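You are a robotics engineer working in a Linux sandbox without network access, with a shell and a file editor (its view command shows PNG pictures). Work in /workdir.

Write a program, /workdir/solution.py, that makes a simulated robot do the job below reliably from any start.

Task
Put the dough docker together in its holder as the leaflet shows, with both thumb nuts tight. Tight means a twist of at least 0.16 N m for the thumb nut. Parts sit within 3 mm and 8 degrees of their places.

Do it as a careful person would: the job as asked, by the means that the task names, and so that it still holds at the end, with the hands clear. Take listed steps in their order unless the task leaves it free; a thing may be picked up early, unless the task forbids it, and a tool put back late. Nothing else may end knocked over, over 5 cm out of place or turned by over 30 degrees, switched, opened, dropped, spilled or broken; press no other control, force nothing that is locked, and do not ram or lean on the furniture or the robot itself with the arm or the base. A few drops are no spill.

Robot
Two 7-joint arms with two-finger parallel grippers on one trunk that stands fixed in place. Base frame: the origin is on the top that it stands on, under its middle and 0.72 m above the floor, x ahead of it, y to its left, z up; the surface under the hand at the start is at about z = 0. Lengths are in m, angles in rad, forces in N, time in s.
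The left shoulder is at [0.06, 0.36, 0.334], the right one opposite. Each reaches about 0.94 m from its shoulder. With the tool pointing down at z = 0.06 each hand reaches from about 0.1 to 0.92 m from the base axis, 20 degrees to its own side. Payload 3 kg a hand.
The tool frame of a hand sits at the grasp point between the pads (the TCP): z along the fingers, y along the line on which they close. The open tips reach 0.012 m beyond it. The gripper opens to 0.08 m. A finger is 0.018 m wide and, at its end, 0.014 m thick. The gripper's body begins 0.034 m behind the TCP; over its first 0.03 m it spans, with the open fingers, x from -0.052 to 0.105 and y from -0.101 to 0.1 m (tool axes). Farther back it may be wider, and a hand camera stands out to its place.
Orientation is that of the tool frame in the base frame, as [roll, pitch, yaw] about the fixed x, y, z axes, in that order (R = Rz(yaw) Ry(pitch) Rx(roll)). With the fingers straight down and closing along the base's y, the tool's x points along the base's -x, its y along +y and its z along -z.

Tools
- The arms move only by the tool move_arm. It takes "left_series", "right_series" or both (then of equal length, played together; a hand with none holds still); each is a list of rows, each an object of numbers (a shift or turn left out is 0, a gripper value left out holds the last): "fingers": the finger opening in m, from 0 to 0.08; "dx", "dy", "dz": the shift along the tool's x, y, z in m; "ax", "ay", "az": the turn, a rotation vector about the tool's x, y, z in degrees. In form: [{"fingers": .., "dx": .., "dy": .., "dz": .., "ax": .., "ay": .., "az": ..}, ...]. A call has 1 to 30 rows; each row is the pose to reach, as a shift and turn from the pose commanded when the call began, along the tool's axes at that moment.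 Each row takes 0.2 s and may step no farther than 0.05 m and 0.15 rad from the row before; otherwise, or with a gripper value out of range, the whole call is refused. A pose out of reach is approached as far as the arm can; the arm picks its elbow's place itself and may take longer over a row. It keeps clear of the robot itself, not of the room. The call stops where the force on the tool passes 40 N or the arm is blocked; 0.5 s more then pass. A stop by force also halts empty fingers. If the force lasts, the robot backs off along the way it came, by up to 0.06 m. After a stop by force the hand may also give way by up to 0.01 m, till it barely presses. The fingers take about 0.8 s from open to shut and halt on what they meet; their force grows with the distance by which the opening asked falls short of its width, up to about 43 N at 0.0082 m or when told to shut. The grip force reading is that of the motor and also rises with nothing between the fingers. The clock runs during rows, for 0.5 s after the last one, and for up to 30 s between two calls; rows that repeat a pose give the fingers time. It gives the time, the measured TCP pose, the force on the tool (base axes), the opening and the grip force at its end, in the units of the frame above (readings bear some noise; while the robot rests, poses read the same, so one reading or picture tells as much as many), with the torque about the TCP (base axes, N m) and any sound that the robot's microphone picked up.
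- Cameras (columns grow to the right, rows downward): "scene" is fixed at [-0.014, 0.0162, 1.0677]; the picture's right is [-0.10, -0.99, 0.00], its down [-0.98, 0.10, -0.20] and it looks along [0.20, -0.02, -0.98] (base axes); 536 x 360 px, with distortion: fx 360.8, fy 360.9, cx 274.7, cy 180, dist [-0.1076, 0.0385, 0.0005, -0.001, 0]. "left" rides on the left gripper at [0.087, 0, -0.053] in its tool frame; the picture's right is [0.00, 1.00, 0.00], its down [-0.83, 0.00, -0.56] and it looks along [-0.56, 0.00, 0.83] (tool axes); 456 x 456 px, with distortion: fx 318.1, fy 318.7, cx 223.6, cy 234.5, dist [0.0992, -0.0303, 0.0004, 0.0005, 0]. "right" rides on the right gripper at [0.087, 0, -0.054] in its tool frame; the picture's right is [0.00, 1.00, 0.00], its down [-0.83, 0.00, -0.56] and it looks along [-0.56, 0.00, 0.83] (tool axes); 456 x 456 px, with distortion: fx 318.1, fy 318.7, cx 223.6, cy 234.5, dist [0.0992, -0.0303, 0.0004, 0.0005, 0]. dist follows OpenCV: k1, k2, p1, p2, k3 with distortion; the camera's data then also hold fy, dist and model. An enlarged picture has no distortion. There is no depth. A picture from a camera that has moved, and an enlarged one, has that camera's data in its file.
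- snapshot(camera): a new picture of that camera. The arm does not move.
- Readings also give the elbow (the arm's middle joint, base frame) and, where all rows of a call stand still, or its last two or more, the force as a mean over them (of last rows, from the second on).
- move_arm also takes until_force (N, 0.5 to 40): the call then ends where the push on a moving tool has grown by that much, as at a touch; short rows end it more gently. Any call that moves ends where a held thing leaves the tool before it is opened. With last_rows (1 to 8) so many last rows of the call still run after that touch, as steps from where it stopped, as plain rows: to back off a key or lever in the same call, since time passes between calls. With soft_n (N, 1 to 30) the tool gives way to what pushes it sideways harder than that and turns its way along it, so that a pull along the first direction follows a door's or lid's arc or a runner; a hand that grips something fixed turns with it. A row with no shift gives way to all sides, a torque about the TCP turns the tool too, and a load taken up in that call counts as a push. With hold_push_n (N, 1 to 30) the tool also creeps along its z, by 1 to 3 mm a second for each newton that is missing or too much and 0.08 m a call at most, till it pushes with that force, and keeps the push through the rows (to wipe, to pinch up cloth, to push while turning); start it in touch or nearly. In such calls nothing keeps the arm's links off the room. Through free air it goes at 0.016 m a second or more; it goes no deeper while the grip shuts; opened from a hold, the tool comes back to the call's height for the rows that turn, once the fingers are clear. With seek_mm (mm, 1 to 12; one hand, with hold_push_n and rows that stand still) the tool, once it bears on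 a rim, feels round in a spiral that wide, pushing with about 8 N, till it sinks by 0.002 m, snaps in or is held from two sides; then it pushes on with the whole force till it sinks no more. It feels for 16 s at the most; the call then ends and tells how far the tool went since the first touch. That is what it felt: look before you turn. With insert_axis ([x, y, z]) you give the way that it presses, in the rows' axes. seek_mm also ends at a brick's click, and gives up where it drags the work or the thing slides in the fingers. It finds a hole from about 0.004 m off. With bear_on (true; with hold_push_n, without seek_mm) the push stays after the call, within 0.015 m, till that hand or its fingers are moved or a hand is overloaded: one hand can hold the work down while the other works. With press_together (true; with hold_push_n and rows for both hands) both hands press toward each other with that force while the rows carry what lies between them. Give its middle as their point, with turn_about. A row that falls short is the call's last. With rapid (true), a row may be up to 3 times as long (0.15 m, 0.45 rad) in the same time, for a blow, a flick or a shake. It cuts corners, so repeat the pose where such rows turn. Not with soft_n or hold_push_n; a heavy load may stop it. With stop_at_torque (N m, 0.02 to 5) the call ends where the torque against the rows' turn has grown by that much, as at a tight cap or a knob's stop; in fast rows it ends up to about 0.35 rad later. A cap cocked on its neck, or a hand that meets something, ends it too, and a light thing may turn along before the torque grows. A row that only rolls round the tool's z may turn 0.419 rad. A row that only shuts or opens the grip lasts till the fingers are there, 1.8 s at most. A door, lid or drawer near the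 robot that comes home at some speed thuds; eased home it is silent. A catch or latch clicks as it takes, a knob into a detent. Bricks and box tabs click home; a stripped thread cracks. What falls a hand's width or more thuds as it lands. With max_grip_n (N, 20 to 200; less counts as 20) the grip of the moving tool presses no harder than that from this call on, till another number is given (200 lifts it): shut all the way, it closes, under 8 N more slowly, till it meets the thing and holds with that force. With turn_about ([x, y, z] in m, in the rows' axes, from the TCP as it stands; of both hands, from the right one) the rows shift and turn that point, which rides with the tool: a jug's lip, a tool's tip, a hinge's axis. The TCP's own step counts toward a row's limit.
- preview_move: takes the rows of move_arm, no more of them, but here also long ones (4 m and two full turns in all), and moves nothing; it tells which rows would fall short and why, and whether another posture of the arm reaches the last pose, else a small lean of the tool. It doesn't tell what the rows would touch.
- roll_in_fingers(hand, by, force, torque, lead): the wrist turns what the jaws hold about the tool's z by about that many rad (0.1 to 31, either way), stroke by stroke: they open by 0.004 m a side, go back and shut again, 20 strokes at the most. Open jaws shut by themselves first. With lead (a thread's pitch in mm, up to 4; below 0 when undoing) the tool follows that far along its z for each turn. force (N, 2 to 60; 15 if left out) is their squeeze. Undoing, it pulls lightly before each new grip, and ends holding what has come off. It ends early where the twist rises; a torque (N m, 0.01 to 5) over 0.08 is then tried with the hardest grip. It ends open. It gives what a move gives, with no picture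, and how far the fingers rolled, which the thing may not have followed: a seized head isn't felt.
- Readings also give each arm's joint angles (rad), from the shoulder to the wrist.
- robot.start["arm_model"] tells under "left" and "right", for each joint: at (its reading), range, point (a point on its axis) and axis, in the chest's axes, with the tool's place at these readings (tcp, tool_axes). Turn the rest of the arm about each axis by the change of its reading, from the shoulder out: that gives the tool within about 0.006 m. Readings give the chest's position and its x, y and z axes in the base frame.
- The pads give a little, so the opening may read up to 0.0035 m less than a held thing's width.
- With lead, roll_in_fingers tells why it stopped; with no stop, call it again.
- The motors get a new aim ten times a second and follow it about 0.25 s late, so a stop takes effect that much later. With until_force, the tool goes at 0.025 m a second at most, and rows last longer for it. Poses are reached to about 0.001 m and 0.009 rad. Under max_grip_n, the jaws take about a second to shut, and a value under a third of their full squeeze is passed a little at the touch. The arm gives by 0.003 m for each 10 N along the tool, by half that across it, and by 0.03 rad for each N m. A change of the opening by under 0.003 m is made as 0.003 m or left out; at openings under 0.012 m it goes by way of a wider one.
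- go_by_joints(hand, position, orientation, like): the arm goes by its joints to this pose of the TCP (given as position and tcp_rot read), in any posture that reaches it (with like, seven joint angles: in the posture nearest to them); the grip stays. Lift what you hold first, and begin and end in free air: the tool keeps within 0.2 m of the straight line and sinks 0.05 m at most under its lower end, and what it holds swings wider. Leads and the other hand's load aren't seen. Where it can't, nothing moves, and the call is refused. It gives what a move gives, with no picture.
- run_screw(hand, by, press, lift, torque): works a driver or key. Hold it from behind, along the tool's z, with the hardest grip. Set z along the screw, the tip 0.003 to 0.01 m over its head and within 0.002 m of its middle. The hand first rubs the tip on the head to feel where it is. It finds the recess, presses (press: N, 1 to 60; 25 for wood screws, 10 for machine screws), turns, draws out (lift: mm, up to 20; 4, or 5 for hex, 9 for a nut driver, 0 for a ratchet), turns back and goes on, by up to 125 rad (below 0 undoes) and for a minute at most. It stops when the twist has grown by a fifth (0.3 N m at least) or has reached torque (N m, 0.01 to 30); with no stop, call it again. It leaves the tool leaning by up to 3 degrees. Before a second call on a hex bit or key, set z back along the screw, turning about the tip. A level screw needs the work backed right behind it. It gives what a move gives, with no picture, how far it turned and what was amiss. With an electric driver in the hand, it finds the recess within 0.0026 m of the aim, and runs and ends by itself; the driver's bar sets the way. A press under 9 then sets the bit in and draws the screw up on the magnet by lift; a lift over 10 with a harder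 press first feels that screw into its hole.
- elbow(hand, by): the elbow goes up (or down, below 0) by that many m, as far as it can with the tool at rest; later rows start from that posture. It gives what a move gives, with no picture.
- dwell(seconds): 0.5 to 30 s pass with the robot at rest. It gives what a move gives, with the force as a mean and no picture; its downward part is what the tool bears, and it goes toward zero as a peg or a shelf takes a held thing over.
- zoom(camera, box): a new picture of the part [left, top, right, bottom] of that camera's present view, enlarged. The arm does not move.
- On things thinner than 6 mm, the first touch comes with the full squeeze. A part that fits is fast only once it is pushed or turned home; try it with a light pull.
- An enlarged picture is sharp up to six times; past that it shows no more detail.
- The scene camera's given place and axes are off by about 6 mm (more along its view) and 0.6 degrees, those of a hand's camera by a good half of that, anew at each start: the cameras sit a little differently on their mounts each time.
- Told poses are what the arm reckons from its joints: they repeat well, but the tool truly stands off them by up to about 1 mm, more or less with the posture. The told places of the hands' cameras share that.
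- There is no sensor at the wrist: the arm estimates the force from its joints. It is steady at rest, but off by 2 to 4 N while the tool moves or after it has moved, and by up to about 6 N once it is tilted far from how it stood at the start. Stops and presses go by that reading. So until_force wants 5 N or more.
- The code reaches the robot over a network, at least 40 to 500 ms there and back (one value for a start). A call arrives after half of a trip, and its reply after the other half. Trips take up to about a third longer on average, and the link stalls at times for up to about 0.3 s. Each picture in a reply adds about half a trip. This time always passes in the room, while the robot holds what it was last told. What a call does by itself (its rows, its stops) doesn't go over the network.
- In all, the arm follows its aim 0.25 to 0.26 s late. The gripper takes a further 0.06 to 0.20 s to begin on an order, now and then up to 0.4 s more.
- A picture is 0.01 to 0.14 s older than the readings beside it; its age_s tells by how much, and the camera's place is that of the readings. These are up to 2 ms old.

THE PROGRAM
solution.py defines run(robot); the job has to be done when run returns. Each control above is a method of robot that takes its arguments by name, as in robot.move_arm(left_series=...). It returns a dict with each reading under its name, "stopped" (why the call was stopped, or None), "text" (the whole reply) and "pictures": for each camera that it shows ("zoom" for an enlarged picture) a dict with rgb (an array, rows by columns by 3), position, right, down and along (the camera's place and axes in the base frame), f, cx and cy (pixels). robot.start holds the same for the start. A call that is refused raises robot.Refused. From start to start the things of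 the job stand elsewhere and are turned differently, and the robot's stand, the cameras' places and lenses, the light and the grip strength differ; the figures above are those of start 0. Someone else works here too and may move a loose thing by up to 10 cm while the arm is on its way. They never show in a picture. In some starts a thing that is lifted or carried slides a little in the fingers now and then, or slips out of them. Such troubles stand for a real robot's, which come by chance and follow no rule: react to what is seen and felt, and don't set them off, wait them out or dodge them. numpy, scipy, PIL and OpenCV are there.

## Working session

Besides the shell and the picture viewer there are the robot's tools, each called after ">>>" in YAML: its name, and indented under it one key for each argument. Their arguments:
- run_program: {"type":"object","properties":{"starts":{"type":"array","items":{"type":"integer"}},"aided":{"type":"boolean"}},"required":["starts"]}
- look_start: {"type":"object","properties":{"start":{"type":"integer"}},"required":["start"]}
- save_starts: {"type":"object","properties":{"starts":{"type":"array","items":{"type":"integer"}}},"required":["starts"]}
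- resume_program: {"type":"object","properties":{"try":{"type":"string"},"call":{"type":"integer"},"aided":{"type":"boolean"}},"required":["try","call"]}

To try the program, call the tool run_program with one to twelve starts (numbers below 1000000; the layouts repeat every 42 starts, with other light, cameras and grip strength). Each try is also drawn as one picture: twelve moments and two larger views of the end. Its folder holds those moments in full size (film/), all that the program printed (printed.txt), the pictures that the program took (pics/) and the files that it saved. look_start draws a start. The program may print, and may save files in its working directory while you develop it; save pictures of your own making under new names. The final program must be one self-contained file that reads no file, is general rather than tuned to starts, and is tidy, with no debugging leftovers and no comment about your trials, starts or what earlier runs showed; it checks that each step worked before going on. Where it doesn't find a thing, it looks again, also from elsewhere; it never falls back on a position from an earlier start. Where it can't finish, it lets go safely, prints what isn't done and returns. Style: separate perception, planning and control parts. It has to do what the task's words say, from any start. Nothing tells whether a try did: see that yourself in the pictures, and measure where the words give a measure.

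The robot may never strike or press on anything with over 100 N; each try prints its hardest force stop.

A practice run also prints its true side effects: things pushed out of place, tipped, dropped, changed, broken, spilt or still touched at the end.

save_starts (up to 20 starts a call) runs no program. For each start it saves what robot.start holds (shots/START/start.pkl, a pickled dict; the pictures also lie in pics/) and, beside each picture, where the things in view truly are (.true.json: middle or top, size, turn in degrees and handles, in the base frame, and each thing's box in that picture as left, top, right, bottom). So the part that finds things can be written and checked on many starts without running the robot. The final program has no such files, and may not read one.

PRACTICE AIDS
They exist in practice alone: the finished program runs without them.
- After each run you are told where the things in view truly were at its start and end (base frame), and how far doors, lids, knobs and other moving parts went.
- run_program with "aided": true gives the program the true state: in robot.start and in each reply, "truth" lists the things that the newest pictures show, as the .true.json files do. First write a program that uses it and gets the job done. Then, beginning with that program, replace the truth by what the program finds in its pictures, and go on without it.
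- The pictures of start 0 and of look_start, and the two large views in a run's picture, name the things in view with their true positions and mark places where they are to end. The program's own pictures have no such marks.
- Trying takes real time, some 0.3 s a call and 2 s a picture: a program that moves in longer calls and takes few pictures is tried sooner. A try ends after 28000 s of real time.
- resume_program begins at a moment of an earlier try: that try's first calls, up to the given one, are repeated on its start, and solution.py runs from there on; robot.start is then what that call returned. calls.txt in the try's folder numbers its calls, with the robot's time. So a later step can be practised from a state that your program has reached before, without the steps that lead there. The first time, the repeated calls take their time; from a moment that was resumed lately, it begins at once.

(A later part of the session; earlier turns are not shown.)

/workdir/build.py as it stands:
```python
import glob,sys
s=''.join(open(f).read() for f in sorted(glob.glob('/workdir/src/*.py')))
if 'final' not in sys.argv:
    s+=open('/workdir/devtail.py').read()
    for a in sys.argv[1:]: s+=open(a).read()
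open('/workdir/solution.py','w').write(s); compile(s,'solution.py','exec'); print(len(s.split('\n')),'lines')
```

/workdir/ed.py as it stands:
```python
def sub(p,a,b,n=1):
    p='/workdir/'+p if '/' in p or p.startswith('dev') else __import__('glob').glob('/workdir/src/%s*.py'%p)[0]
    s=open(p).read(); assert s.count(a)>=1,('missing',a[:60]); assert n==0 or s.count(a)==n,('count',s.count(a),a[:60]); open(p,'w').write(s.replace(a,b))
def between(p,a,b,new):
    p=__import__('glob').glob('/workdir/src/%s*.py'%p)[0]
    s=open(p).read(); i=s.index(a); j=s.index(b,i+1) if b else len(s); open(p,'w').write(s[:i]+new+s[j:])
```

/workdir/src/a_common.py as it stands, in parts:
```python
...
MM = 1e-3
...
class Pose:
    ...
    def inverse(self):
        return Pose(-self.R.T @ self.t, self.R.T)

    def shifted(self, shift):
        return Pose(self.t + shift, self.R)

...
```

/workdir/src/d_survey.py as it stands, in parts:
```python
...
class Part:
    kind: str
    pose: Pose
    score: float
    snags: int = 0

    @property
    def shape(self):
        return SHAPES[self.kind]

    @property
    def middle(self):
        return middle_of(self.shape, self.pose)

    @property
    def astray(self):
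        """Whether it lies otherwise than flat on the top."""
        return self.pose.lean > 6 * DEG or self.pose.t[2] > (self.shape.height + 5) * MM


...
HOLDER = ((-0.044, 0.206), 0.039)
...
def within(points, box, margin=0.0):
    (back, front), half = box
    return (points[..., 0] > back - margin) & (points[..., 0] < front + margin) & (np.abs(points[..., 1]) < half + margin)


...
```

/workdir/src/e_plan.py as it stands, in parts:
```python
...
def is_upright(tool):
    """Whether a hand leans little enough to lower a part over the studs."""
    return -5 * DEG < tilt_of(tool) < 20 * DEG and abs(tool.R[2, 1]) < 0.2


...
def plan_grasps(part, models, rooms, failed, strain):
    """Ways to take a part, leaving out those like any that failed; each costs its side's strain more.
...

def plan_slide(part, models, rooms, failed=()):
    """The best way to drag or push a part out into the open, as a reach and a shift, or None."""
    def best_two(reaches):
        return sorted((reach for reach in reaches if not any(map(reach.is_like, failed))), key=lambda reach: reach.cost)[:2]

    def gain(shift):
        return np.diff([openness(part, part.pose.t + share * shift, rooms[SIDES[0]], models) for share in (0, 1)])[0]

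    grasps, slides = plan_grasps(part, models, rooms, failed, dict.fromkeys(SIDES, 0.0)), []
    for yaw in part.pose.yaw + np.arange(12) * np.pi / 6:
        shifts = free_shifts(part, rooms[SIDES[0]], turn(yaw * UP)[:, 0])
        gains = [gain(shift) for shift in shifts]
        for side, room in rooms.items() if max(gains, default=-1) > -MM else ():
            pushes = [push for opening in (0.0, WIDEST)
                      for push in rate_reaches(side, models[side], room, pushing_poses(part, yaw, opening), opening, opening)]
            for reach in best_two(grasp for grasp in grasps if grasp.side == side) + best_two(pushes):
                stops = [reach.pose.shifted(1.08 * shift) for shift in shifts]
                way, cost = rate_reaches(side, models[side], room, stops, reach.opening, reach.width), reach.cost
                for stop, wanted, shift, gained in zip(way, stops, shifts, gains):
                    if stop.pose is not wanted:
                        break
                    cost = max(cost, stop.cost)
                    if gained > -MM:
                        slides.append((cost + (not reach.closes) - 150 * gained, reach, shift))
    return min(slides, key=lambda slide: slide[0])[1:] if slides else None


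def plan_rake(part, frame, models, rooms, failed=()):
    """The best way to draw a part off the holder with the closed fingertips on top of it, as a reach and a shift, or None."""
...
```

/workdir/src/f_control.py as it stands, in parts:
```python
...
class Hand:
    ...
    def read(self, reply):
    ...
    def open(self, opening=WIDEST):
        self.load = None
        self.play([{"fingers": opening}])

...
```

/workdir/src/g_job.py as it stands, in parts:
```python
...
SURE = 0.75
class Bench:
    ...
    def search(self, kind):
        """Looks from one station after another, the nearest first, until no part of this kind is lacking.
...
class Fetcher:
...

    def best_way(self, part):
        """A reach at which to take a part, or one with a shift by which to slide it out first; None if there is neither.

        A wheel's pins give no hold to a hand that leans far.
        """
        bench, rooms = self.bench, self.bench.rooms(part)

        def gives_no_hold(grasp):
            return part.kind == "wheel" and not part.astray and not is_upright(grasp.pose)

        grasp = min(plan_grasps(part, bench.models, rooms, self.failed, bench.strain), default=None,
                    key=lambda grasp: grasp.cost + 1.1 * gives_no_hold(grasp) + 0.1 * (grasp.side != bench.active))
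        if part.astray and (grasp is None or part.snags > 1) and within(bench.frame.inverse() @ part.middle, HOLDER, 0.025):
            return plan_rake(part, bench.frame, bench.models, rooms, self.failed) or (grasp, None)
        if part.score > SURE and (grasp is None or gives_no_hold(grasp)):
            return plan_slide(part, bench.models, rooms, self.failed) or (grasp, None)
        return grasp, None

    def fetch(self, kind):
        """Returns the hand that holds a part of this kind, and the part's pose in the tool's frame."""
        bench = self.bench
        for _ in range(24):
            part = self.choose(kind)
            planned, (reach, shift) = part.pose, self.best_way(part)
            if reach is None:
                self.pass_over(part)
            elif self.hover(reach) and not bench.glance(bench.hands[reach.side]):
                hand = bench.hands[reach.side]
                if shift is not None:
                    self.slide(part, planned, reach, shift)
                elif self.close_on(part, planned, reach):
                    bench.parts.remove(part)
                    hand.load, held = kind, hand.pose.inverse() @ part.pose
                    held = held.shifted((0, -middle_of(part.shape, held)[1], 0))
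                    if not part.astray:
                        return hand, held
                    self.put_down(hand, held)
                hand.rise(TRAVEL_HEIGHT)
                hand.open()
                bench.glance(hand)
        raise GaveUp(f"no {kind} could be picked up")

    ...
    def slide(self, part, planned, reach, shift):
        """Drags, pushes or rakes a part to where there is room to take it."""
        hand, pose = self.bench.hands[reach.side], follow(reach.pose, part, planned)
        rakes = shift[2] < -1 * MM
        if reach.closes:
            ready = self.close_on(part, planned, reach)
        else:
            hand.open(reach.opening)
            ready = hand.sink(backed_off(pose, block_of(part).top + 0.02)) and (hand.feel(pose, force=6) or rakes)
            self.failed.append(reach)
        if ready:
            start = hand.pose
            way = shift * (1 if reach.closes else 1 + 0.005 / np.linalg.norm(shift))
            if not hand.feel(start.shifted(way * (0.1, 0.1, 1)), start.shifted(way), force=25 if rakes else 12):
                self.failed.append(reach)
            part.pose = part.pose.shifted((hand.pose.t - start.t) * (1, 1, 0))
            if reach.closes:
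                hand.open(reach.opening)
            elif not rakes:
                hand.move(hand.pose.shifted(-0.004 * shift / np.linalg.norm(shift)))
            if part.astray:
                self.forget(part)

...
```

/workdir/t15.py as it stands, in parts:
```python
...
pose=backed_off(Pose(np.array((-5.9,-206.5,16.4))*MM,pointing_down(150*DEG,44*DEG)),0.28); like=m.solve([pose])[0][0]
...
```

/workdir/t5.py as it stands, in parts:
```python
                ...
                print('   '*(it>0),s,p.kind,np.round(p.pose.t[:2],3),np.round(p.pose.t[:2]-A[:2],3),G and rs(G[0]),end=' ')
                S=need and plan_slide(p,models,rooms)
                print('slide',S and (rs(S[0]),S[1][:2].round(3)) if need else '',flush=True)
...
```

>>> run_program:
  starts: [16,20,28,30,31,32,33,36,37]
  aided: true

```text
start 16: the program ran to its end; ended at 1384 s after 830 calls; force stops 0; side effects: none; picture: runs/031_start16/film.png
truly, at the start (base frame, m): brass collar middle [0.339, -0.224, 0.005], turned 5.0 degrees; pin wheel middle [0.084, -0.06, 0.005], turned -95.0 degrees; red spacer middle [0.161, 0.002, 0.005], turned -168.0 degrees; pin wheel middle [0.085, 0.17, 0.005], turned 38.0 degrees; red spacer middle [0.191, -0.331, 0.005], turned -10.0 degrees; pin wheel middle [0.172, 0.065, 0.005], turned 103.0 degrees; red spacer middle [0.268, -0.266, 0.005], turned 16.0 degrees; pin wheel middle [0.207, 0.156, 0.005], turned -152.0 degrees; red spacer middle [0.456, -0.011, 0.005], turned 170.0 degrees; pin wheel middle [0.278, 0.04, 0.005], turned 169.0 degrees; red spacer middle [0.168, -0.165, 0.005], turned -98.0 degrees; pin wheel middle [0.578, 0.05, 0.005], turned 121.0 degrees; brass collar middle [0.312, -0.141,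 0.005], turned 27.0 degrees; side plate middle [0.4, -0.306, 0.005], turned -176.0 degrees; thumb nut middle [0.077, -0.181, 0.008], turned -28.0 degrees; thumb nut middle [0.271, -0.2, 0.008], turned 133.0 degrees
truly, at the end (base frame, m): pin wheel middle [0.229, -0.079, 0.126], turned 164.0 degrees; brass collar middle [0.229, -0.079, 0.135], turned 170.0 degrees; side plate middle [0.256, -0.08, 0.148], turned -91.0 degrees; thumb nut middle [0.229, -0.079, 0.161], turned -88.0 degrees; garlic jar middle [0.29, 0.27, 0.043], turned -88.0 degrees; oil cruet middle [0.375, 0.27, 0.063], turned -85.0 degrees
nut tight with 0.24 N m
nut tight with 0.28 N m

start 20: the program ran to its end; ended at 1366 s after 641 calls; force stops 0; side effects: none; picture: runs/031_start20/film.png
truly, at the start (base frame, m): brass collar middle [0.342, -0.248, 0.005], turned -15.0 degrees; pin wheel middle [0.147, -0.008, 0.005], turned -100.0 degrees; red spacer middle [0.014, -0.189, 0.005], turned -93.0 degrees; pin wheel middle [0.217, 0.185, 0.005], turned 4.0 degrees; red spacer middle [0.426, -0.231, 0.005], turned 40.0 degrees; pin wheel middle [0.249, 0.06, 0.005], turned 101.0 degrees; red spacer middle [0.266, -0.207, 0.005], turned -86.0 degrees; pin wheel middle [0.118, 0.094, 0.005], turned 31.0 degrees; red spacer middle [0.234, -0.352, 0.005], turned -148.0 degrees; pin wheel middle [0.416, 0.039, 0.005], turned -66.0 degrees; red spacer middle [0.28, -0.348, 0.005], turned -123.0 degrees; pin wheel middle [0.342, 0.135, 0.005], turned -92.0 degrees; brass collar middle [0.161, -0.216, 0.005], turned -63.0 degrees; side plate middle [0.339, -0.173, 0.005], turned 90.0 degrees; thumb nut middle [0.221, -0.214, 0.008], turned -68.0 degrees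; thumb nut middle [0.495, -0.04, 0.008], turned -64.0 degrees
truly, at the end (base frame, m): pin wheel middle [0.192, 0.157, 0.005], turned 3.0 degrees; pin wheel middle [0.47, 0.161, 0.005], turned 135.0 degrees; thumb nut middle [0.221, -0.214, 0.008], turned -68.0 degrees; thumb nut middle [0.495, -0.04, 0.008], turned -64.0 degrees; chilli jar middle [0.205, 0.27, 0.043], turned -92.0 degrees; garlic jar middle [0.29, 0.27, 0.043], turned -88.0 degrees; oil cruet middle [0.375, 0.27, 0.063], turned -85.0 degrees; parmesan jar middle [0.205, 0.355, 0.043], turned -84.0 degrees; oregano jar middle [0.29, 0.355, 0.043], turned -96.0 degrees; docker frame middle [0.323, -0.08, 0.086], turned -90.0 degrees; vinegar cruet middle [0.375, 0.355, 0.063], turned -94.0 degrees
the spacer slipped out of the left hand
Not done, because no wheel could be picked up. Still to do: wheel, spacer, wheel, collar, plate, nut, nut.

start 28: the program ran to its end; ended at 1189 s after 758 calls; force stops 0; side effects: none; picture: runs/031_start28/film.png
truly, at the start (base frame, m): brass collar middle [0.304, -0.271, 0.005], turned 148.0 degrees; pin wheel middle [0.487, 0.202, 0.005], turned 157.0 degrees; red spacer middle [0.177, -0.144, 0.005], turned -137.0 degrees; pin wheel middle [0.171, 0.25, 0.005], turned -53.0 degrees; red spacer middle [0.192, -0.047, 0.005], turned -58.0 degrees; pin wheel middle [0.286, 0.115, 0.005], turned 150.0 degrees; red spacer middle [0.358, -0.153, 0.005], turned 18.0 degrees; pin wheel middle [0.333, 0.218, 0.005], turned -88.0 degrees; red spacer middle [0.444, -0.146, 0.005], turned 170.0 degrees; pin wheel middle [0.546, 0.009, 0.005], turned -34.0 degrees; red spacer middle [0.206, 0.102, 0.005], turned 44.0 degrees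; pin wheel middle [0.127, 0.066, 0.005], turned 160.0 degrees; brass collar middle [0.418, -0.261, 0.005], turned -168.0 degrees; side plate middle [0.263, -0.184, 0.005], turned 41.0 degrees; thumb nut middle [0.256, 0.046, 0.008], turned 178.0 degrees; thumb nut middle [0.367, -0.287, 0.008], turned -136.0 degrees
truly, at the end (base frame, m): pin wheel middle [0.279, -0.03, 0.126], turned 164.0 degrees; pin wheel middle [0.279, -0.029, 0.108], turned -149.0 degrees; pin wheel middle [0.28, -0.03, 0.032], turned 90.0 degrees; pin wheel middle [0.279, -0.029, 0.07], turned -149.0 degrees; pin wheel middle [0.279, -0.029, 0.089], turned 75.0 degrees; pin wheel middle [0.28, -0.03, 0.051], turned 165.0 degrees; brass collar middle [0.279, -0.029, 0.135], turned -169.0 degrees; side plate middle [0.305, -0.029, 0.148], turned 89.0 degrees; thumb nut middle [0.332, -0.03, 0.161], turned 76.0 degrees; thumb nut middle [0.28, -0.029, 0.161], turned -164.0 degrees; docker frame middle [0.373, -0.03, 0.086], turned -90.0 degrees; chilli jar middle [0.255, 0.32, 0.043], turned -92.0 degrees; garlic jar middle [0.34, 0.32, 0.043], turned -88.0 degrees; oil cruet middle [0.425, 0.32, 0.063], turned -85.0 degrees
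nut tight with 0.29 N m
nut tight with 0.24 N m

start 30: the program ran to its end; ended at 1410 s after 750 calls; force stops 0; side effects: none; picture: runs/031_start30/film.png
truly, at the start (base frame, m): brass collar middle [0.352, -0.253, 0.005], turned -89.0 degrees; pin wheel middle [0.125, -0.003, 0.005], turned -148.0 degrees; red spacer middle [0.281, -0.123, 0.005], turned 130.0 degrees; pin wheel middle [0.245, 0.134, 0.005], turned 154.0 degrees; red spacer middle [0.157, 0.204, 0.005], turned -167.0 degrees; pin wheel middle [0.087, -0.118, 0.005], turned -149.0 degrees; red spacer middle [0.445, -0.306, 0.005], turned -155.0 degrees; pin wheel middle [0.394, 0.151, 0.005], turned 39.0 degrees; red spacer middle [0.206, -0.109, 0.005], turned -178.0 degrees; pin wheel middle [0.522, 0.076, 0.005], turned 65.0 degrees; red spacer middle [0.257, -0.19, 0.005], turned 151.0 degrees; pin wheel middle [0.584, 0.187, 0.005], turned -15.0 degrees; side plate middle [0.436, -0.104, 0.005], turned 127.0 degrees; thumb nut middle [0.295, -0.331, 0.008], turned 10.0 degrees; thumb nut middle [0.35, -0.154, 0.008], turned -26.0 degrees; docker leaflet middle [0.618, -0.258, 0.12], turned -88.0 degrees
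truly, at the end (base frame, m): pin wheel middle [0.281, -0.029, 0.032], turned 179.0 degrees; pin wheel middle [0.281, -0.029, 0.051], turned 165.0 degrees; pin wheel middle [0.281, -0.029, 0.089], turned -166.0 degrees; pin wheel middle [0.281, -0.029, 0.07], turned 32.0 degrees; pin wheel middle [0.281, -0.03, 0.108], turned 149.0 degrees; pin wheel middle [0.281, -0.03, 0.126], turned -18.0 degrees; brass collar middle [0.281, -0.03, 0.135], turned -99.0 degrees; side plate middle [0.307, -0.029, 0.148], turned -91.0 degrees; thumb nut middle [0.281, -0.029, 0.161], turned -18.0 degrees; thumb nut middle [0.333, -0.03, 0.161], turned -170.0 degrees; docker frame middle [0.374, -0.03, 0.086], turned -91.0 degrees; chilli jar middle [0.255, 0.32, 0.043], turned -92.0 degrees; garlic jar middle [0.34, 0.32, 0.043], turned -88.0 degrees; oil cruet middle [0.425, 0.32, 0.063], turned -85.0 degrees
nut tight with 0.28 N m
nut tight with 0.25 N m

start 31: the program ran to its end; ended at 981 s after 695 calls; force stops 0; side effects: none; picture: runs/031_start31/film.png
truly, at the start (base frame, m): brass collar middle [0.421, -0.13, 0.005], turned -21.0 degrees; pin wheel middle [0.254, 0.099, 0.005], turned -114.0 degrees; red spacer middle [0.197, -0.239, 0.005], turned 107.0 degrees; pin wheel middle [0.256, 0.239, 0.005], turned -87.0 degrees; red spacer middle [0.465, -0.175, 0.005], turned -79.0 degrees; pin wheel middle [0.355, 0.217, 0.005], turned -58.0 degrees; red spacer middle [0.251, -0.137, 0.005], turned 144.0 degrees; pin wheel middle [0.122, 0.205, 0.005], turned 158.0 degrees; red spacer middle [0.388, -0.28, 0.005], turned 41.0 degrees; pin wheel middle [0.498, 0.107, 0.005], turned -7.0 degrees; red spacer middle [0.197, -0.084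, 0.005], turned 33.0 degrees; pin wheel middle [0.463, 0.237, 0.005], turned 8.0 degrees; brass collar middle [0.364, 0.125, 0.005], turned -170.0 degrees; side plate middle [0.362, -0.141, 0.005], turned 9.0 degrees; thumb nut middle [0.145, -0.166, 0.008], turned -104.0 degrees; thumb nut middle [0.246, -0.184, 0.008], turned -176.0 degrees
truly, at the end (base frame, m): pin wheel middle [0.279, -0.03, 0.032], turned -179.0 degrees; pin wheel middle [0.279, -0.03, 0.089], turned 46.0 degrees; pin wheel middle [0.279, -0.03, 0.051], turned -135.0 degrees; pin wheel middle [0.279, -0.029, 0.108], turned 59.0 degrees; pin wheel middle [0.279, -0.03, 0.07], turned -60.0 degrees; pin wheel middle [0.279, -0.029, 0.126], turned -135.0 degrees; brass collar middle [0.279, -0.029, 0.135], turned -169.0 degrees; side plate middle [0.304, -0.029, 0.148], turned -90.0 degrees; thumb nut middle [0.279, -0.029, 0.161], turned -142.0 degrees; thumb nut middle [0.331, -0.03, 0.161], turned 155.0 degrees; docker frame middle [0.373, -0.03, 0.086], turned -90.0 degrees; chilli jar middle [0.255, 0.32, 0.043], turned -92.0 degrees; garlic jar middle [0.34, 0.32, 0.043], turned -88.0 degrees; oil cruet middle [0.425, 0.32, 0.063], turned -85.0 degrees
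nut tight with 0.29 N m
nut tight with 0.26 N m

start 32: the program ran to its end; ended at 1066 s after 687 calls; force stops 0; side effects: none; picture: runs/031_start32/film.png
truly, at the start (base frame, m): brass collar middle [0.241, -0.209, 0.005], turned 170.0 degrees; pin wheel middle [0.324, 0.03, 0.005], turned -126.0 degrees; pin wheel middle [0.295, 0.129, 0.005], turned -145.0 degrees; red spacer middle [0.361, -0.359, 0.005], turned 63.0 degrees; red spacer middle [0.234, -0.068, 0.005], turned -148.0 degrees; pin wheel middle [0.565, -0.08, 0.005], turned 55.0 degrees; red spacer middle [0.291, -0.048, 0.005], turned -1.0 degrees; pin wheel middle [0.36, -0.061, 0.005], turned -87.0 degrees; red spacer middle [0.437, -0.383, 0.005], turned -131.0 degrees; pin wheel middle [0.647, 0.022, 0.005], turned 109.0 degrees; brass collar middle [0.41, 0.012, 0.005], turned -41.0 degrees; side plate middle [0.333, -0.266, 0.005], turned 78.0 degrees; thumb nut middle [0.426, -0.251, 0.008], turned -92.0 degrees; thumb nut middle [0.482, -0.208, 0.008], turned 24.0 degrees; oil cruet middle [0.425, 0.22, 0.063], turned -85.0 degrees; vinegar cruet middle [0.425, 0.305, 0.063], turned -94.0 degrees
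truly, at the end (base frame, m): brass collar middle [0.28, -0.13, 0.024], turned 141.0 degrees; pin wheel middle [0.279, -0.129, 0.051], turned -136.0 degrees; red spacer middle [0.279, -0.13, 0.079], turned -45.0 degrees; pin wheel middle [0.28, -0.13, 0.089], turned -106.0 degrees; red spacer middle [0.279, -0.13, 0.098], turned 76.0 degrees; pin wheel middle [0.279, -0.13, 0.07], turned -90.0 degrees; red spacer middle [0.279, -0.129, 0.042], turned -102.0 degrees; pin wheel middle [0.279, -0.13, 0.108], turned 150.0 degrees; red spacer middle [0.279, -0.13, 0.061], turned 67.0 degrees; pin wheel middle [0.28, -0.13, 0.032], turned 30.0 degrees; red spacer middle [0.279, -0.13, 0.117], turned 112.0 degrees; pin wheel middle [0.28, -0.13, 0.126], turned 135.0 degrees; brass collar middle [0.28, -0.13, 0.135], turned -11.0 degrees; side plate middle [0.305, -0.129, 0.148], turned 90.0 degrees; thumb nut middle [0.331, -0.13, 0.161], turned 134.0 degrees; thumb nut middle [0.279, -0.13, 0.161], turned 138.0 degrees
the spacer slipped out of the left hand
the wheel slipped out of the left hand
nut tight with 0.29 N m
nut tight with 0.25 N m

start 33: the program ran to its end; ended at 1465 s after 892 calls; force stops 0; side effects: none; picture: runs/031_start33/film.png
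truly, at the start (base frame, m): brass collar middle [0.265, -0.364, 0.005], turned 63.0 degrees; pin wheel middle [0.138, -0.133, 0.005], turned 13.0 degrees; red spacer middle [0.42, -0.29, 0.005], turned 76.0 degrees; pin wheel middle [0.18, 0.181, 0.005], turned 160.0 degrees; red spacer middle [0.464, -0.171, 0.005], turned -78.0 degrees; pin wheel middle [0.303, 0.122, 0.005], turned -93.0 degrees; red spacer middle [0.408, -0.109, 0.005], turned 21.0 degrees; pin wheel middle [0.389, 0.147, 0.005], turned -62.0 degrees; red spacer middle [0.138, -0.003, 0.005], turned 124.0 degrees; pin wheel middle [0.552, 0.067, 0.005], turned -143.0 degrees; red spacer middle [0.153, 0.074, 0.005], turned 170.0 degrees; pin wheel middle [0.512, 0.18, 0.005], turned 129.0 degrees; brass collar middle [0.357, -0.156, 0.005], turned 65.0 degrees; side plate middle [0.275, -0.121, 0.005], turned -78.0 degrees; thumb nut middle [0.181, -0.202, 0.008], turned -75.0 degrees; thumb nut middle [0.295, -0.227, 0.008], turned -120.0 degrees
truly, at the end (base frame, m): brass collar middle [0.279, -0.029, 0.135], turned 68.0 degrees; pin wheel middle [0.279, -0.029, 0.051], turned 15.0 degrees; red spacer middle [0.279, -0.029, 0.117], turned 75.0 degrees; pin wheel middle [0.279, -0.029, 0.089], turned 164.0 degrees; red spacer middle [0.279, -0.029, 0.098], turned -67.0 degrees; pin wheel middle [0.279, -0.029, 0.032], turned -58.0 degrees; red spacer middle [0.279, -0.029, 0.061], turned -63.0 degrees; pin wheel middle [0.279, -0.029, 0.07], turned -60.0 degrees; pin wheel middle [0.279, -0.029, 0.108], turned -61.0 degrees; pin wheel middle [0.279, -0.029, 0.126], turned 135.0 degrees; side plate middle [0.305, -0.029, 0.148], turned -91.0 degrees; thumb nut middle [0.331, -0.03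, 0.161], turned 142.0 degrees; thumb nut middle [0.279, -0.029, 0.161], turned -148.0 degrees; docker frame middle [0.373, -0.03, 0.086], turned -90.0 degrees; chilli jar middle [0.255, 0.32, 0.043], turned -92.0 degrees; garlic jar middle [0.34, 0.32, 0.043], turned -88.0 degrees
the nut slipped out of the left hand
nut tight with 0.26 N m
nut tight with 0.32 N m

start 36: the program ran to its end; ended at 1173 s after 728 calls; force stops 0; side effects: none; picture: runs/031_start36/film.png
truly, at the start (base frame, m): brass collar middle [0.456, -0.209, 0.005], turned -166.0 degrees; pin wheel middle [0.175, -0.039, 0.005], turned 61.0 degrees; red spacer middle [0.182, -0.243, 0.005], turned 149.0 degrees; pin wheel middle [0.17, 0.064, 0.005], turned -32.0 degrees; red spacer middle [0.325, -0.12, 0.005], turned 80.0 degrees; red spacer middle [0.344, -0.17, 0.005], turned -64.0 degrees; red spacer middle [0.199, -0.19, 0.005], turned -134.0 degrees; red spacer middle [0.383, -0.329, 0.005], turned -138.0 degrees; pin wheel middle [0.597, 0.115, 0.005], turned 128.0 degrees; brass collar middle [0.524, 0.001, 0.005], turned 179.0 degrees; side plate middle [0.253, -0.184, 0.005], turned 1.0 degrees; thumb nut middle [0.293, -0.279, 0.008], turned 32.0 degrees; thumb nut middle [0.125, -0.181, 0.008], turned 146.0 degrees; oil cruet middle [0.425, 0.32, 0.063], turned -85.0 degrees; docker leaflet middle [0.615, -0.287, 0.12], turned -89.0 degrees; docker frame middle [0.374, -0.03, 0.086], turned -90.0 degrees
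truly, at the end (base frame, m): brass collar middle [0.28, -0.029, 0.135], turned -166.0 degrees; pin wheel middle [0.28, -0.029, 0.126], turned 135.0 degrees; brass collar middle [0.279, -0.029, 0.024], turned 101.0 degrees; side plate middle [0.306, -0.029, 0.148], turned -90.0 degrees; thumb nut middle [0.279, -0.029, 0.161], turned 7.0 degrees; thumb nut middle [0.331, -0.03, 0.161], turned 66.0 degrees; docker frame middle [0.373, -0.03, 0.086], turned -90.0 degrees; oil cruet middle [0.425, 0.32, 0.063], turned -85.0 degrees
the wheel slipped out of the right hand
nut tight with 0.25 N m
nut tight with 0.33 N m

start 37: the program ran to its end; ended at 1078 s after 571 calls; force stops 0; side effects: docker wheel on the floor; picture: runs/031_start37/film.png
truly, at the start (base frame, m): brass collar middle [0.268, -0.348, 0.005], turned 119.0 degrees; pin wheel middle [0.171, -0.122, 0.005], turned 56.0 degrees; red spacer middle [0.364, -0.084, 0.005], turned -139.0 degrees; pin wheel middle [0.487, 0.102, 0.005], turned 54.0 degrees; red spacer middle [0.274, -0.159, 0.005], turned 77.0 degrees; pin wheel middle [0.379, 0.098, 0.005], turned 91.0 degrees; red spacer middle [0.425, -0.21, 0.005], turned -102.0 degrees; pin wheel middle [0.154, 0.023, 0.005], turned 162.0 degrees; red spacer middle [0.17, -0.233, 0.005], turned -154.0 degrees; pin wheel middle [0.178, 0.206, 0.005], turned -98.0 degrees; red spacer middle [0.227, -0.204, 0.005], turned 163.0 degrees; pin wheel middle [0.621, 0.098, 0.005], turned -103.0 degrees; brass collar middle [0.473, -0.132, 0.005], turned -106.0 degrees; side plate middle [0.403, -0.291, 0.005], turned 41.0 degrees; thumb nut middle [0.416, -0.129, 0.008], turned 110.0 degrees; thumb nut middle [0.342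, -0.135, 0.008], turned 58.0 degrees
truly, at the end (base frame, m): brass collar middle [0.268, -0.348, 0.005], turned 119.0 degrees; pin wheel middle [0.28, -0.03, 0.051], turned 45.0 degrees; red spacer middle [0.28, -0.029, 0.117], turned 39.0 degrees; pin wheel middle [-1.846, 0.427, -0.715], turned -109.0 degrees; pin wheel middle [0.28, -0.029, 0.07], turned 120.0 degrees; pin wheel middle [0.28, -0.029, 0.032], turned -61.0 degrees; pin wheel middle [0.28, -0.029, 0.089], turned 165.0 degrees; pin wheel middle [0.28, -0.03, 0.108], turned -120.0 degrees; side plate middle [0.403, -0.291, 0.005], turned 41.0 degrees; thumb nut middle [0.416, -0.129, 0.008], turned 110.0 degrees; thumb nut middle [0.342, -0.135, 0.008], turned 58.0 degrees; oak caddy middle [0.315, 0.6, 0.019], turned -90.0 degrees; yellow pourer middle [0.46, 0.555, 0.024], turned 90.0 degrees; vinegar cruet middle [0.425, 0.405, 0.063], turned -94.0 degrees; oregano jar middle [0.34, 0.405, 0.043], turned -96.0 degrees; parmesan jar middle [0.255, 0.405, 0.043], turned -84.0 degrees
the collar slipped out of the right hand
the wheel slipped out of the left hand
Not done, because no wheel is in sight. Still to do: wheel, collar, plate, nut, nut.
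```

```bash
cd /workdir; grep -c "OTHER\|WIDE" runs/031_*/dev.log | tr '\n' ' '; echo; grep -n "<< best_way\|>> put_on\|>> put_down\|>> slide\|>> search\|REFUSED\|news" runs/031_start20/dev.log | cut -c1-190 | tail -58
```

```text
runs/031_start16/dev.log:0 runs/031_start20/dev.log:0 runs/031_start28/dev.log:0 runs/031_start30/dev.log:0 runs/031_start31/dev.log:0 runs/031_start32/dev.log:0 runs/031_start33/dev.log:0 runs/031_start36/dev.log:0 runs/031_start37/dev.log:0 
412: 597.3 >> put_on ['spacer', 0, 0.0]
414: 597.3 << best_way spacer [426.6, -232.3, 10.0] y-0.0 l0.0 -> left [426.6, -232.3, 13.5] h-0.0 t0.0 o34 w22 cost 0.31 None
452: 631.1 >> put_on ['wheel', 0, 0.2617993877991494]
454: 631.1 << best_way wheel [341.2, 133.1, 9.0] y-2.1 l0.0 -> left [342.5, 131.7, 15.3] h-47.1 t14.0 o69 w57 cost 0.50 None
487: 660.9 >> put_on ['spacer', 0, 0.0]
489: 660.9 << best_way spacer [232.6, -353.1, 10.0] y-0.0 l0.0 -> left [236.5, -349.2, 16.4] h45.0 t44.0 o34 w22 cost 1.90 None
496: 684.1 >> put_down []
502: 696.3 news [('spacer', 1.03, '[361.4, 80.4, 10.0] y0.0 l0.0')] gone []
504: 696.3 << best_way spacer [361.4, 80.4, 10.0] y0.0 l0.0 -> left [361.4, 80.4, 13.5] h-0.0 t0.0 o34 w22 cost 0.07 None
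539: 726.3 >> put_on ['wheel', 0, 0.0]
541: 726.3 << best_way wheel [216.1, 184.2, 9.0] y4.2 l0.0 -> right [215.6, 181.8, 15.7] h79.2 t-18.0 o69 w57 cost 1.15 [-0.04962306 -0.03372761  0.        ]
550: 754.9 >> slide []
561: 772.2 << best_way wheel [167.0, 151.7, 9.0] y3.8 l0.0 -> right [167.0, 151.7, 13.5] h48.8 t0.0 o69 w57 cost 0.05 [0.0199563  0.00132138 0.        ]
565: 786.6 >> slide []
576: 802.3 << best_way wheel [186.1, 153.4, 9.0] y3.8 l0.0 -> right [186.1, 153.4, 13.5] h48.8 t0.0 o69 w57 cost 0.05 [0.01995688 0.00131261 0.        ]
577: 802.3 >> slide []
588: 828.5 << best_way wheel [205.9, 154.6, 9.0] y3.8 l0.0 -> right [205.9, 154.6, 13.5] h48.8 t0.0 o69 w57 cost 0.05 [-0.01995659 -0.00131705  0.        ]
589: 828.5 >> slide []
600: 853.2 << best_way wheel [186.1, 153.3, 9.0] y3.6 l0.0 -> right [186.1, 153.3, 13.5] h48.6 t0.0 o69 w57 cost 0.05 [0.01996025 0.00126038 0.        ]
601: 853.2 >> slide []
612: 879.0 << best_way wheel [206.1, 155.3, 9.0] y3.4 l0.0 -> right [206.1, 155.3, 13.5] h48.4 t0.0 o69 w57 cost 0.05 [-0.01996386 -0.00120176  0.        ]
613: 879.0 >> slide []
624: 903.7 << best_way wheel [185.5, 154.7, 9.0] y3.5 l0.0 -> right [185.5, 154.7, 13.5] h48.5 t0.0 o69 w57 cost 0.05 [-0.01996249 -0.00122426  0.        ]
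625: 903.7 >> slide []
636: 928.5 << best_way wheel [165.6, 153.6, 9.0] y3.5 l0.0 -> right [165.6, 153.6, 13.5] h48.5 t0.0 o69 w57 cost 0.05 [0.01996298 0.00121634 0.        ]
637: 928.5 >> slide []
648: 950.3 << best_way wheel [184.5, 155.5, 9.0] y3.4 l0.0 -> right [184.5, 155.5, 13.5] h48.4 t0.0 o69 w57 cost 0.05 [-0.0199645  -0.00119119  0.        ]
649: 950.3 >> slide []
660: 974.7 << best_way wheel [164.1, 154.2, 9.0] y3.4 l0.0 -> right [164.1, 154.2, 13.5] h48.4 t0.0 o69 w57 cost 0.05 [0.01996551 0.00117404 0.        ]
661: 974.7 >> slide []
672: 996.6 << best_way wheel [184.1, 155.9, 9.0] y3.4 l0.0 -> right [184.1, 155.9, 13.5] h48.4 t0.0 o69 w57 cost 0.05 [-0.01669801 -0.01100801  0.        ]
673: 996.6 >> slide []
684:1020.8 << best_way wheel [167.5, 144.8, 9.0] y3.2 l0.0 -> right [167.5, 144.8, 13.5] h48.2 t0.0 o69 w57 cost 0.05 [0.01996818 0.00112768 0.        ]
685:1020.8 >> slide []
696:1045.1 << best_way wheel [186.5, 146.5, 9.0] y3.1 l0.0 -> right [186.5, 146.5, 13.5] h48.1 t0.0 o69 w57 cost 0.05 [0.01997053 0.00108526 0.        ]
697:1045.1 >> slide []
708:1071.8 << best_way wheel [206.4, 147.2, 9.0] y2.9 l0.0 -> right [206.4, 147.2, 13.5] h47.9 t0.0 o69 w57 cost 0.05 [-0.01780887  0.00910188  0.        ]
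709:1071.8 >> slide []
720:1098.7 << best_way wheel [188.4, 156.5, 9.0] y3.1 l0.0 -> right [188.4, 156.5, 13.5] h48.1 t0.0 o69 w57 cost 0.05 [-0.01996978 -0.00109897  0.        ]
721:1098.7 >> slide []
732:1124.8 << best_way wheel [168.2, 155.1, 9.0] y3.1 l0.0 -> right [168.2, 155.1, 13.5] h48.1 t0.0 o69 w57 cost 0.05 [0.01996992 0.00109648 0.        ]
733:1124.8 >> slide []
744:1149.0 << best_way wheel [188.2, 156.1, 9.0] y3.2 l0.0 -> right [188.2, 156.1, 13.5] h48.2 t0.0 o69 w57 cost 0.05 [-0.01996972 -0.00110021  0.        ]
745:1149.0 >> slide []
756:1175.9 << best_way wheel [168.3, 155.9, 9.0] y3.2 l0.0 -> right [168.3, 155.9, 13.5] h48.2 t0.0 o69 w57 cost 0.05 [0.01996945 0.00110497 0.        ]
757:1175.9 >> slide []
768:1200.8 << best_way wheel [187.7, 157.6, 9.0] y2.8 l0.0 -> right [187.7, 157.6, 13.5] h47.8 t0.0 o69 w57 cost 0.05 [-0.01681965 -0.01082124  0.        ]
769:1200.8 >> slide []
780:1226.8 << best_way wheel [170.8, 146.2, 9.0] y2.4 l0.0 -> right [170.8, 146.2, 13.5] h47.4 t0.0 o69 w57 cost 0.05 [0.01998183 0.00085241 0.        ]
781:1226.8 >> slide []
792:1253.7 << best_way wheel [190.2, 147.1, 9.0] y2.4 l0.0 -> right [190.2, 147.1, 13.5] h47.4 t0.0 o69 w57 cost 0.05 [0.01998229 0.00084149 0.        ]
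793:1253.7 >> slide []
804:1283.5 << best_way wheel [210.0, 147.6, 9.0] y2.5 l0.0 -> right [210.0, 147.6, 13.5] h47.5 t0.0 o69 w57 cost 0.05 [-0.01773764  0.00923991  0.        ]
805:1283.5 >> slide []
816:1313.5 << best_way wheel [192.6, 157.1, 9.0] y2.3 l0.0 -> right [192.6, 157.1, 13.5] h47.3 t0.0 o69 w57 cost 0.05 [-0.01998325 -0.0008184   0.        ]
817:1313.5 >> slide []
828:1340.4 << best_way wheel [172.0, 156.2, 9.0] y2.3 l0.0 -> right [172.0, 156.2, 13.5] h47.3 t0.0 o69 w57 cost 0.05 [0.01998385 0.00080363 0.        ]
829:1340.4 >> slide []
```

```bash
cd /workdir && grep -n "<< best_way\|>> put_on\|>> put_down\|>> slide\|>> search\|REFUSED\|news\|STRAY" runs/031_start37/dev.log | cut -c1-220 | tail -32
```

```text
167: 232.7 >> put_on ['spacer', 0, 0.0]
169: 232.7 << best_way spacer [362.7, -84.6, 10.0] y-0.0 l0.0 -> left [362.7, -87.9, 16.2] h90.0 t-25.0 o34 w22 cost 2.23 None
181: 267.2 >> put_down []
190: 286.7 << best_way spacer [273.8, -160.6, 10.0] y-0.0 l0.0 -> left [273.8, -160.6, 13.5] h30.0 t0.0 o34 w22 cost 0.09 None
227: 326.7 >> put_on ['wheel', 0, 0.2617993877991494]
229: 326.7 << best_way wheel [169.8, -122.0, 9.0] y26.2 l0.0 -> left [171.7, -121.6, 15.3] h11.2 t14.0 o69 w57 cost 0.46 None
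267: 364.5 >> put_on ['spacer', 0, 0.0]
269: 364.5 << best_way spacer [225.5, -204.9, 10.0] y0.1 l0.0 -> left [225.5, -204.9, 13.5] h-0.0 t0.0 o34 w22 cost 0.08 None
305: 403.0 >> put_on ['wheel', 0, 0.0]
307: 403.0 << best_way wheel [379.2, 96.8, 9.0] y0.9 l0.0 -> left [379.2, 96.8, 13.5] h-44.1 t0.0 o69 w57 cost 0.11 None
343: 438.4 >> put_on ['spacer', 0, 0.0]
345: 438.4 << best_way spacer [423.9, -211.2, 10.0] y0.0 l0.0 -> left [423.9, -211.2, 13.5] h-0.0 t0.0 o34 w22 cost 0.25 None
379: 473.0 >> put_on ['wheel', 0, 0.2617993877991494]
381: 473.0 << best_way wheel [486.6, 100.4, 9.0] y23.4 l0.0 -> left [486.6, 100.4, 13.5] h38.4 t0.0 o69 w57 cost 0.04 None
402: 498.9 >> search ['wheel']
429: 576.2 STRAY wheel [324, 326, 328, 330] spot [0.363, -0.079, 0.012] -> 0.46 [0.381, -0.075, 0.034] lean 89 truth []
439: 614.0 STRAY wheel [337, 339, 341, 343] spot [0.316, -0.019, 0.012] -> 0.41 [0.339, -0.02, 0.03] lean 90 truth []
449: 650.9 STRAY wheel [350, 352, 354, 356] spot [0.332, -0.03, 0.148] -> 0.35 [0.34, -0.025, 0.174] lean 89 truth []
460: 685.5 news [('collar', 0.64, '[463.9, 552.6, 9.0] y-0.1 l0.0')] gone []
463: 685.5 << best_way wheel [179.2, 206.9, 9.0] y22.0 l0.0 -> right [179.2, 206.9, 13.5] h97.0 t0.0 o69 w57 cost 0.16 None
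504: 738.2 >> put_on ['spacer', 0, 0.0]
506: 738.2 << best_way spacer [169.9, -234.1, 10.0] y-0.1 l0.0 -> left [192.1, -240.0, 13.5] h-105.0 t0.0 o80 w22 cost 1.14 None
547: 801.3 >> put_on ['wheel', 0, 0.0]
549: 801.3 << best_way wheel [619.2, 96.4, 9.0] y17.2 l0.0 -> left [619.2, 96.4, 13.5] h2.2 t0.0 o69 w57 cost 1.27 None
584: 837.8 >> put_on ['spacer', 0, 0.0]
586: 837.8 << best_way spacer [427.7, 177.6, 10.0] y0.2 l0.0 -> left [427.7, 177.6, 13.5] h-30.0 t0.0 o34 w22 cost 0.11 None
621: 871.9 >> put_on ['wheel', 0, 0.2617993877991494]
622: 871.9 >> search ['wheel']
650: 950.3 STRAY wheel [515, 517, 519, 521] spot [0.366, -0.078, 0.012] -> 0.47 [0.386, -0.075, 0.035] lean 89 truth []
655: 972.5 STRAY wheel [523, 525, 527, 529] spot [0.463, -0.131, 0.012] -> 0.16 [0.427, -0.126, 0.038] lean 79 truth [('mb nut', [0.416, -0.129, 0.008], 0)]
665:1008.0 STRAY wheel [536, 538, 540, 542] spot [0.316, -0.019, 0.012] -> 0.35 [0.312, -0.02, 0.045] lean 90 truth [(' wheel', [0.28, -0.03, 0.051], 0), ('spacer', [0.28, -0.029, 0.042], 0)]
675:1043.7 STRAY wheel [549, 551, 553, 555] spot [0.332, -0.03, 0.148] -> 0.35 [0.352, -0.024, 0.15] lean 89 truth []
```

```bash
cd /workdir && sed -n 379,404p runs/031_start37/dev.log | cut -c1-250; echo; grep -h -B3 -A0 "slipped" runs/0*/printed.txt >/dev/null; cat > st2.py <<'E'
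# natural slips: where was the hand before and after
import re,glob,sys,numpy as np
W={'collar':25,'spacer':22,'wheel':57,'plate':28,'nut':26}
for f in sorted(sum((glob.glob('runs/%s*/dev.log'%r) for r in sys.argv[1:]),[])):
    L=[l for l in open(f).read().split('\n')]
    kind=None; prev=None; grip=None
    for l in L:
        m=re.search(r">> put_on \['(\w+)'",l)
        if m: kind=m.group(1)
        n=re.match(r'\s*(\S+) #(\d+) (move|go_b) (\w) \[(\S+), (\S+), (\S+)\] h(\S+) t(\S+) w(\S+)',l)
        if n:
            cur=(float(n.group(1)),n.group(3),np.array([float(n.group(i)) for i in(5,6,7)]).round(),float(n.group(10)),l)
            if prev and kind and -6<prev[3]-W[kind]<3 and prev[3]<60 and (cur[3]<W[kind]-6 and 'left the' in l or 'leaves' in l or 'held' in l):
                print(f.split('/')[1],kind,'#'+n.group(2),cur[1],prev[2],'->',cur[2],'dt %.1f'%(cur[0]-prev[0]),'w',cur[3])
            prev=cur
E
grep -h -m2 -i "no longer\|left the\|slip" runs/031_start37/dev.log | cut -c1-400
```

```text
 473.0 >> put_on ['wheel', 0, 0.2617993877991494]
 473.0 >> best_way []
 473.0 << best_way wheel [486.6, 100.4, 9.0] y23.4 l0.0 -> left [486.6, 100.4, 13.5] h38.4 t0.0 o69 w57 cost 0.04 None
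 476.0 #267 move l [278.8, -29.3, 280.2] h-0.9 t0.5 w79.9 F [-0.3, -0.1, 2.0] Mz -0.01 q [0.98, -0.24, 0.08, 2.48, 0.04, 0.9, 1.01]   
 477.7 #268 go_b l [487.0, 101.1, 279.8] h38.7 t0.3 w79.9 F [-1.9, -0.9, 1.1] Mz 0.03 q [0.67, -0.08, -0.13, 2.31, -0.0, 0.92, 1.22]   
 483.7 #270 move l [486.1, 101.1, 43.9] h38.0 t-0.1 w69.3 F [-0.2, -0.5, 1.1] Mz -0.05 q [0.63, 0.43, -0.07, 2.37, 0.08, 0.34, 1.16]   
 483.7 #271 fit wheel 0.83 [486.7, 101.0, 9.4] y23.3 l0.1 d [0.7, 0.3, 0.4]
 486.5 #272 move l [487.1, 101.0, 13.4] h38.5 t-0.2 w69.3 F [-0.9, -2.3, 2.4] Mz -0.04 q [0.61, 0.52, -0.05, 2.35, 0.09, 0.26, 1.15] {'until_force': 8}  
 488.1 #273 move l [486.9, 100.9, 13.6] h38.5 t-0.3 w56.2 F [-0.9, -2.0, 2.5] Mz 0.0 q [0.61, 0.52, -0.05, 2.35, 0.09, 0.26, 1.15]   
 490.3 #274 move l [487.1, 100.9, 280.6] h38.5 t-0.2 w56.2 F [-0.4, -1.5, 0.2] Mz -0.02 q [0.64, -0.09, -0.1, 2.31, -0.01, 0.91, 1.23]   
 491.7 #275 go_b l [319.0, -29.5, 280.5] h-0.4 t-0.1 w49.0 F [-1.7, 0.4, 0.9] Mz 0.04 q [0.94, -0.18, 0.04, 2.42, 0.01, 0.89, 0.96]   
 493.3 #276 move l [320.0, -29.6, 280.8] h-0.7 t-0.3 w79.7 F [-0.8, 0.0, 0.9] Mz 0.08 q [0.94, -0.18, 0.04, 2.41, 0.01, 0.89, 0.96]   heard: thud, thud
 493.3 #277 fit wheel 0.19 [280.1, -30.1, 90.7] y7.9 l0.2 d [-0.2, -0.5, -0.1]
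 493.3 #277 fit wheel 0.17 [279.9, -30.2, 92.4] y7.6 l0.1 d [-0.4, -0.6, 0.0]
 493.3 #277 fit wheel 0.20 [278.0, -30.4, 90.3] y26.8 l0.1 d [-2.3, -0.8, -0.5]
 496.0 #278 go_b l [246.3, -43.9, 280.5] h24.2 t-0.2 w79.7 F [-0.8, 0.6, 0.9] Mz -0.15 q [1.15, -0.24, -0.01, 2.48, -0.01, 0.9, 1.57]   
 496.0 #279 fit wheel 0.14 [280.8, -29.4, 92.1] y8.2 l0.2 d [0.5, 0.2, -0.2]
 496.0 #279 fit wheel 0.14 [281.2, -29.0, 92.5] y20.6 l0.1 d [0.9, 0.6, 0.1]
 496.0 #279 fit wheel 0.15 [280.3, -29.5, 93.8] y7.9 l0.2 d [0.0, 0.1, -0.1]
 498.9 #280 go_b l [246.8, -12.3, 280.1] h-25.8 t0.0 w79.7 F [-1.6, -2.9, -0.2] Mz -0.06 q [1.14, -0.33, -0.04, 2.57, -0.01, 0.9, 0.67]   
 498.9 #281 fit wheel 0.18 [279.5, -30.2, 93.3] y19.5 l0.3 d [-0.8, -0.6, -0.5]
 498.9 #281 fit wheel 0.19 [280.2, -30.5, 91.8] y19.6 l0.3 d [-0.1, -0.9, -0.5]
 498.9 #281 fit wheel 0.17 [279.1, -30.1, 93.9] y9.4 l0.2 d [-1.2, -0.5, 0.0]
 498.9 >> search ['wheel']
 503.3 #283 go_b l [490.3, -19.5, 375.8] h0.0 t15.2 w79.7 F [-0.7, 0.3, 0.1] Mz -0.01 q [0.66, 0.18, 0.0, 1.69, 0.16, 1.48, 0.64]   
 504.7 #285 move l [534.3, -19.6, 375.9] h-0.0 t14.9 w79.7 F [-1.1, 0.5, 0.2] Mz 0.09 q [0.63, 0.3, -0.01, 1.53, 0.16, 1.52, 0.6]   

 153.9 #85 move r [463.3, -151.6, 149.1] h-29.8 t-0.1 w0.0 F [-0.3, -0.5, 0.5] Mz 0.02 q [0.5, 0.06, -0.02, 2.55, -0.0, 0.53, 1.0]  stopped in row 4 (right hand): the held thing left the tool; the commanded pose is now the measured one stopped in row 4 (right hand): the held thing left the tool; the commanded pose is now the measured one
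```

```bash
cd /workdir && python3 - <<'E'
from ed import *
between('g','''    def best_way(self''','''    def fetch(self''','''    def best_way(self, part):
        """A reach at which to take a part, or one with a shift by which to move it out first; None if there is neither.

        A wheel's pins give a poor hold to a hand that leans far.
        """
        bench, rooms, flat_wheel = self.bench, self.bench.rooms(part), part.kind == "wheel" and not part.astray
        grasps = sorted(plan_grasps(part, bench.models, rooms, self.failed, bench.strain),
                        key=lambda grasp: (flat_wheel and not is_upright(grasp.pose), grasp.cost + 0.1 * (grasp.side != bench.active)))
        grasp, way = grasps[0] if grasps else None, None
        if part.astray and (grasp is None or part.snags > 1) and within(bench.frame.inverse() @ part.middle, HOLDER, 0.025):
            way = plan_rake(part, bench.frame, bench.models, rooms, self.failed)
        elif part.score > SURE and (grasp is None or (flat_wheel and not is_upright(grasp.pose))):
            way = plan_slide(part, bench.models, rooms, self.failed, -1 * MM if part.slides < 3 else 1 * MM)
        elif part.score > SURE and flat_wheel and grasp.cost - bench.strain[grasp.side] > 2:
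            way = plan_slide(part, bench.models, rooms, self.failed, 5 * MM)
            way = way if way and way[0].cost < grasp.cost - bench.strain[grasp.side] - 1 else None
        return way or (grasp, None)

''')
sub('d','''    snags: int = 0
''','''    snags: int = 0
    slides: int = 0
''')
sub('g','''            part.pose = part.pose.shifted((hand.pose.t - start.t) * (1, 1, 0))
''','''            part.pose = part.pose.shifted((hand.pose.t - start.t) * (1, 1, 0))
            part.slides += 1
''')
sub('e','''def plan_slide(part, models, rooms, failed=()):
    """The best way to drag or push a part out into the open, as a reach and a shift, or None."""''','''def plan_slide(part, models, rooms, failed, least_gain):
    """The best way to drag or push a part to a more open place, as a reach and a shift, or None."""''')
sub('e','max(gains, default=-1) > -MM','max(gains, default=-1) > least_gain')
sub('e','if gained > -MM:','if gained > least_gain:')
E
sed -i 's/plan_slide(p,models,rooms)/plan_slide(p,models,rooms,(),-MM)/' t5.py; python3 build.py && python3 t15.py | cut -c1-150 | grep "^wheel"
```

```text
2288 lines
wheel [0.085 0.171 0.009] ('right', [87.0, 169.0, 15.0], -37, 14, 4.2) None 6.6
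wheel [0.578 0.051 0.009] ('left', [576.0, 57.0, 16.0], 1, -14, 0.1) [-0.00080772  0.07999592  0.        ] 12.6
wheel [0.169 0.067 0.009] ('left', [171.0, 66.0, 15.0], -33, 14, 1.0) None 0.9
wheel [ 0.083 -0.06   0.009] ('left', [87.0, -59.0, 16.0], 10, 30, 3.0) [0.01152112 0.01634821 0.        ] 8.7
wheel [0.278 0.04  0.009] ('left', [278.0, 40.0, 14.0], -56, 0, 0.3) None 0.1
wheel [0.207 0.156 0.009] ('right', [207.0, 156.0, 14.0], 73, 0, 2.1) None 1.1
wheel [0.415 0.037 0.009] ('left', [415.0, 37.0, 14.0], -80, 0, 0.1) None 0.1
wheel [0.25  0.058 0.009] ('left', [251.0, 56.0, 15.0], -63, 14, 0.5) None 0.2
wheel [0.342 0.132 0.009] ('left', [343.0, 131.0, 15.0], -47, 14, 0.5) None 0.2
wheel [0.118 0.093 0.009] ('right', [118.0, 93.0, 14.0], -134, 0, 0.2) [0.05149193 0.03079905 0.        ] 5.7
wheel [ 0.147 -0.01   0.009] ('left', [147.0, -10.0, 14.0], -175, 0, 2.4) None 7.4
wheel [0.217 0.184 0.009] ('right', [216.0, 183.0, 15.0], -131, 14, 3.5) None 0.8
```

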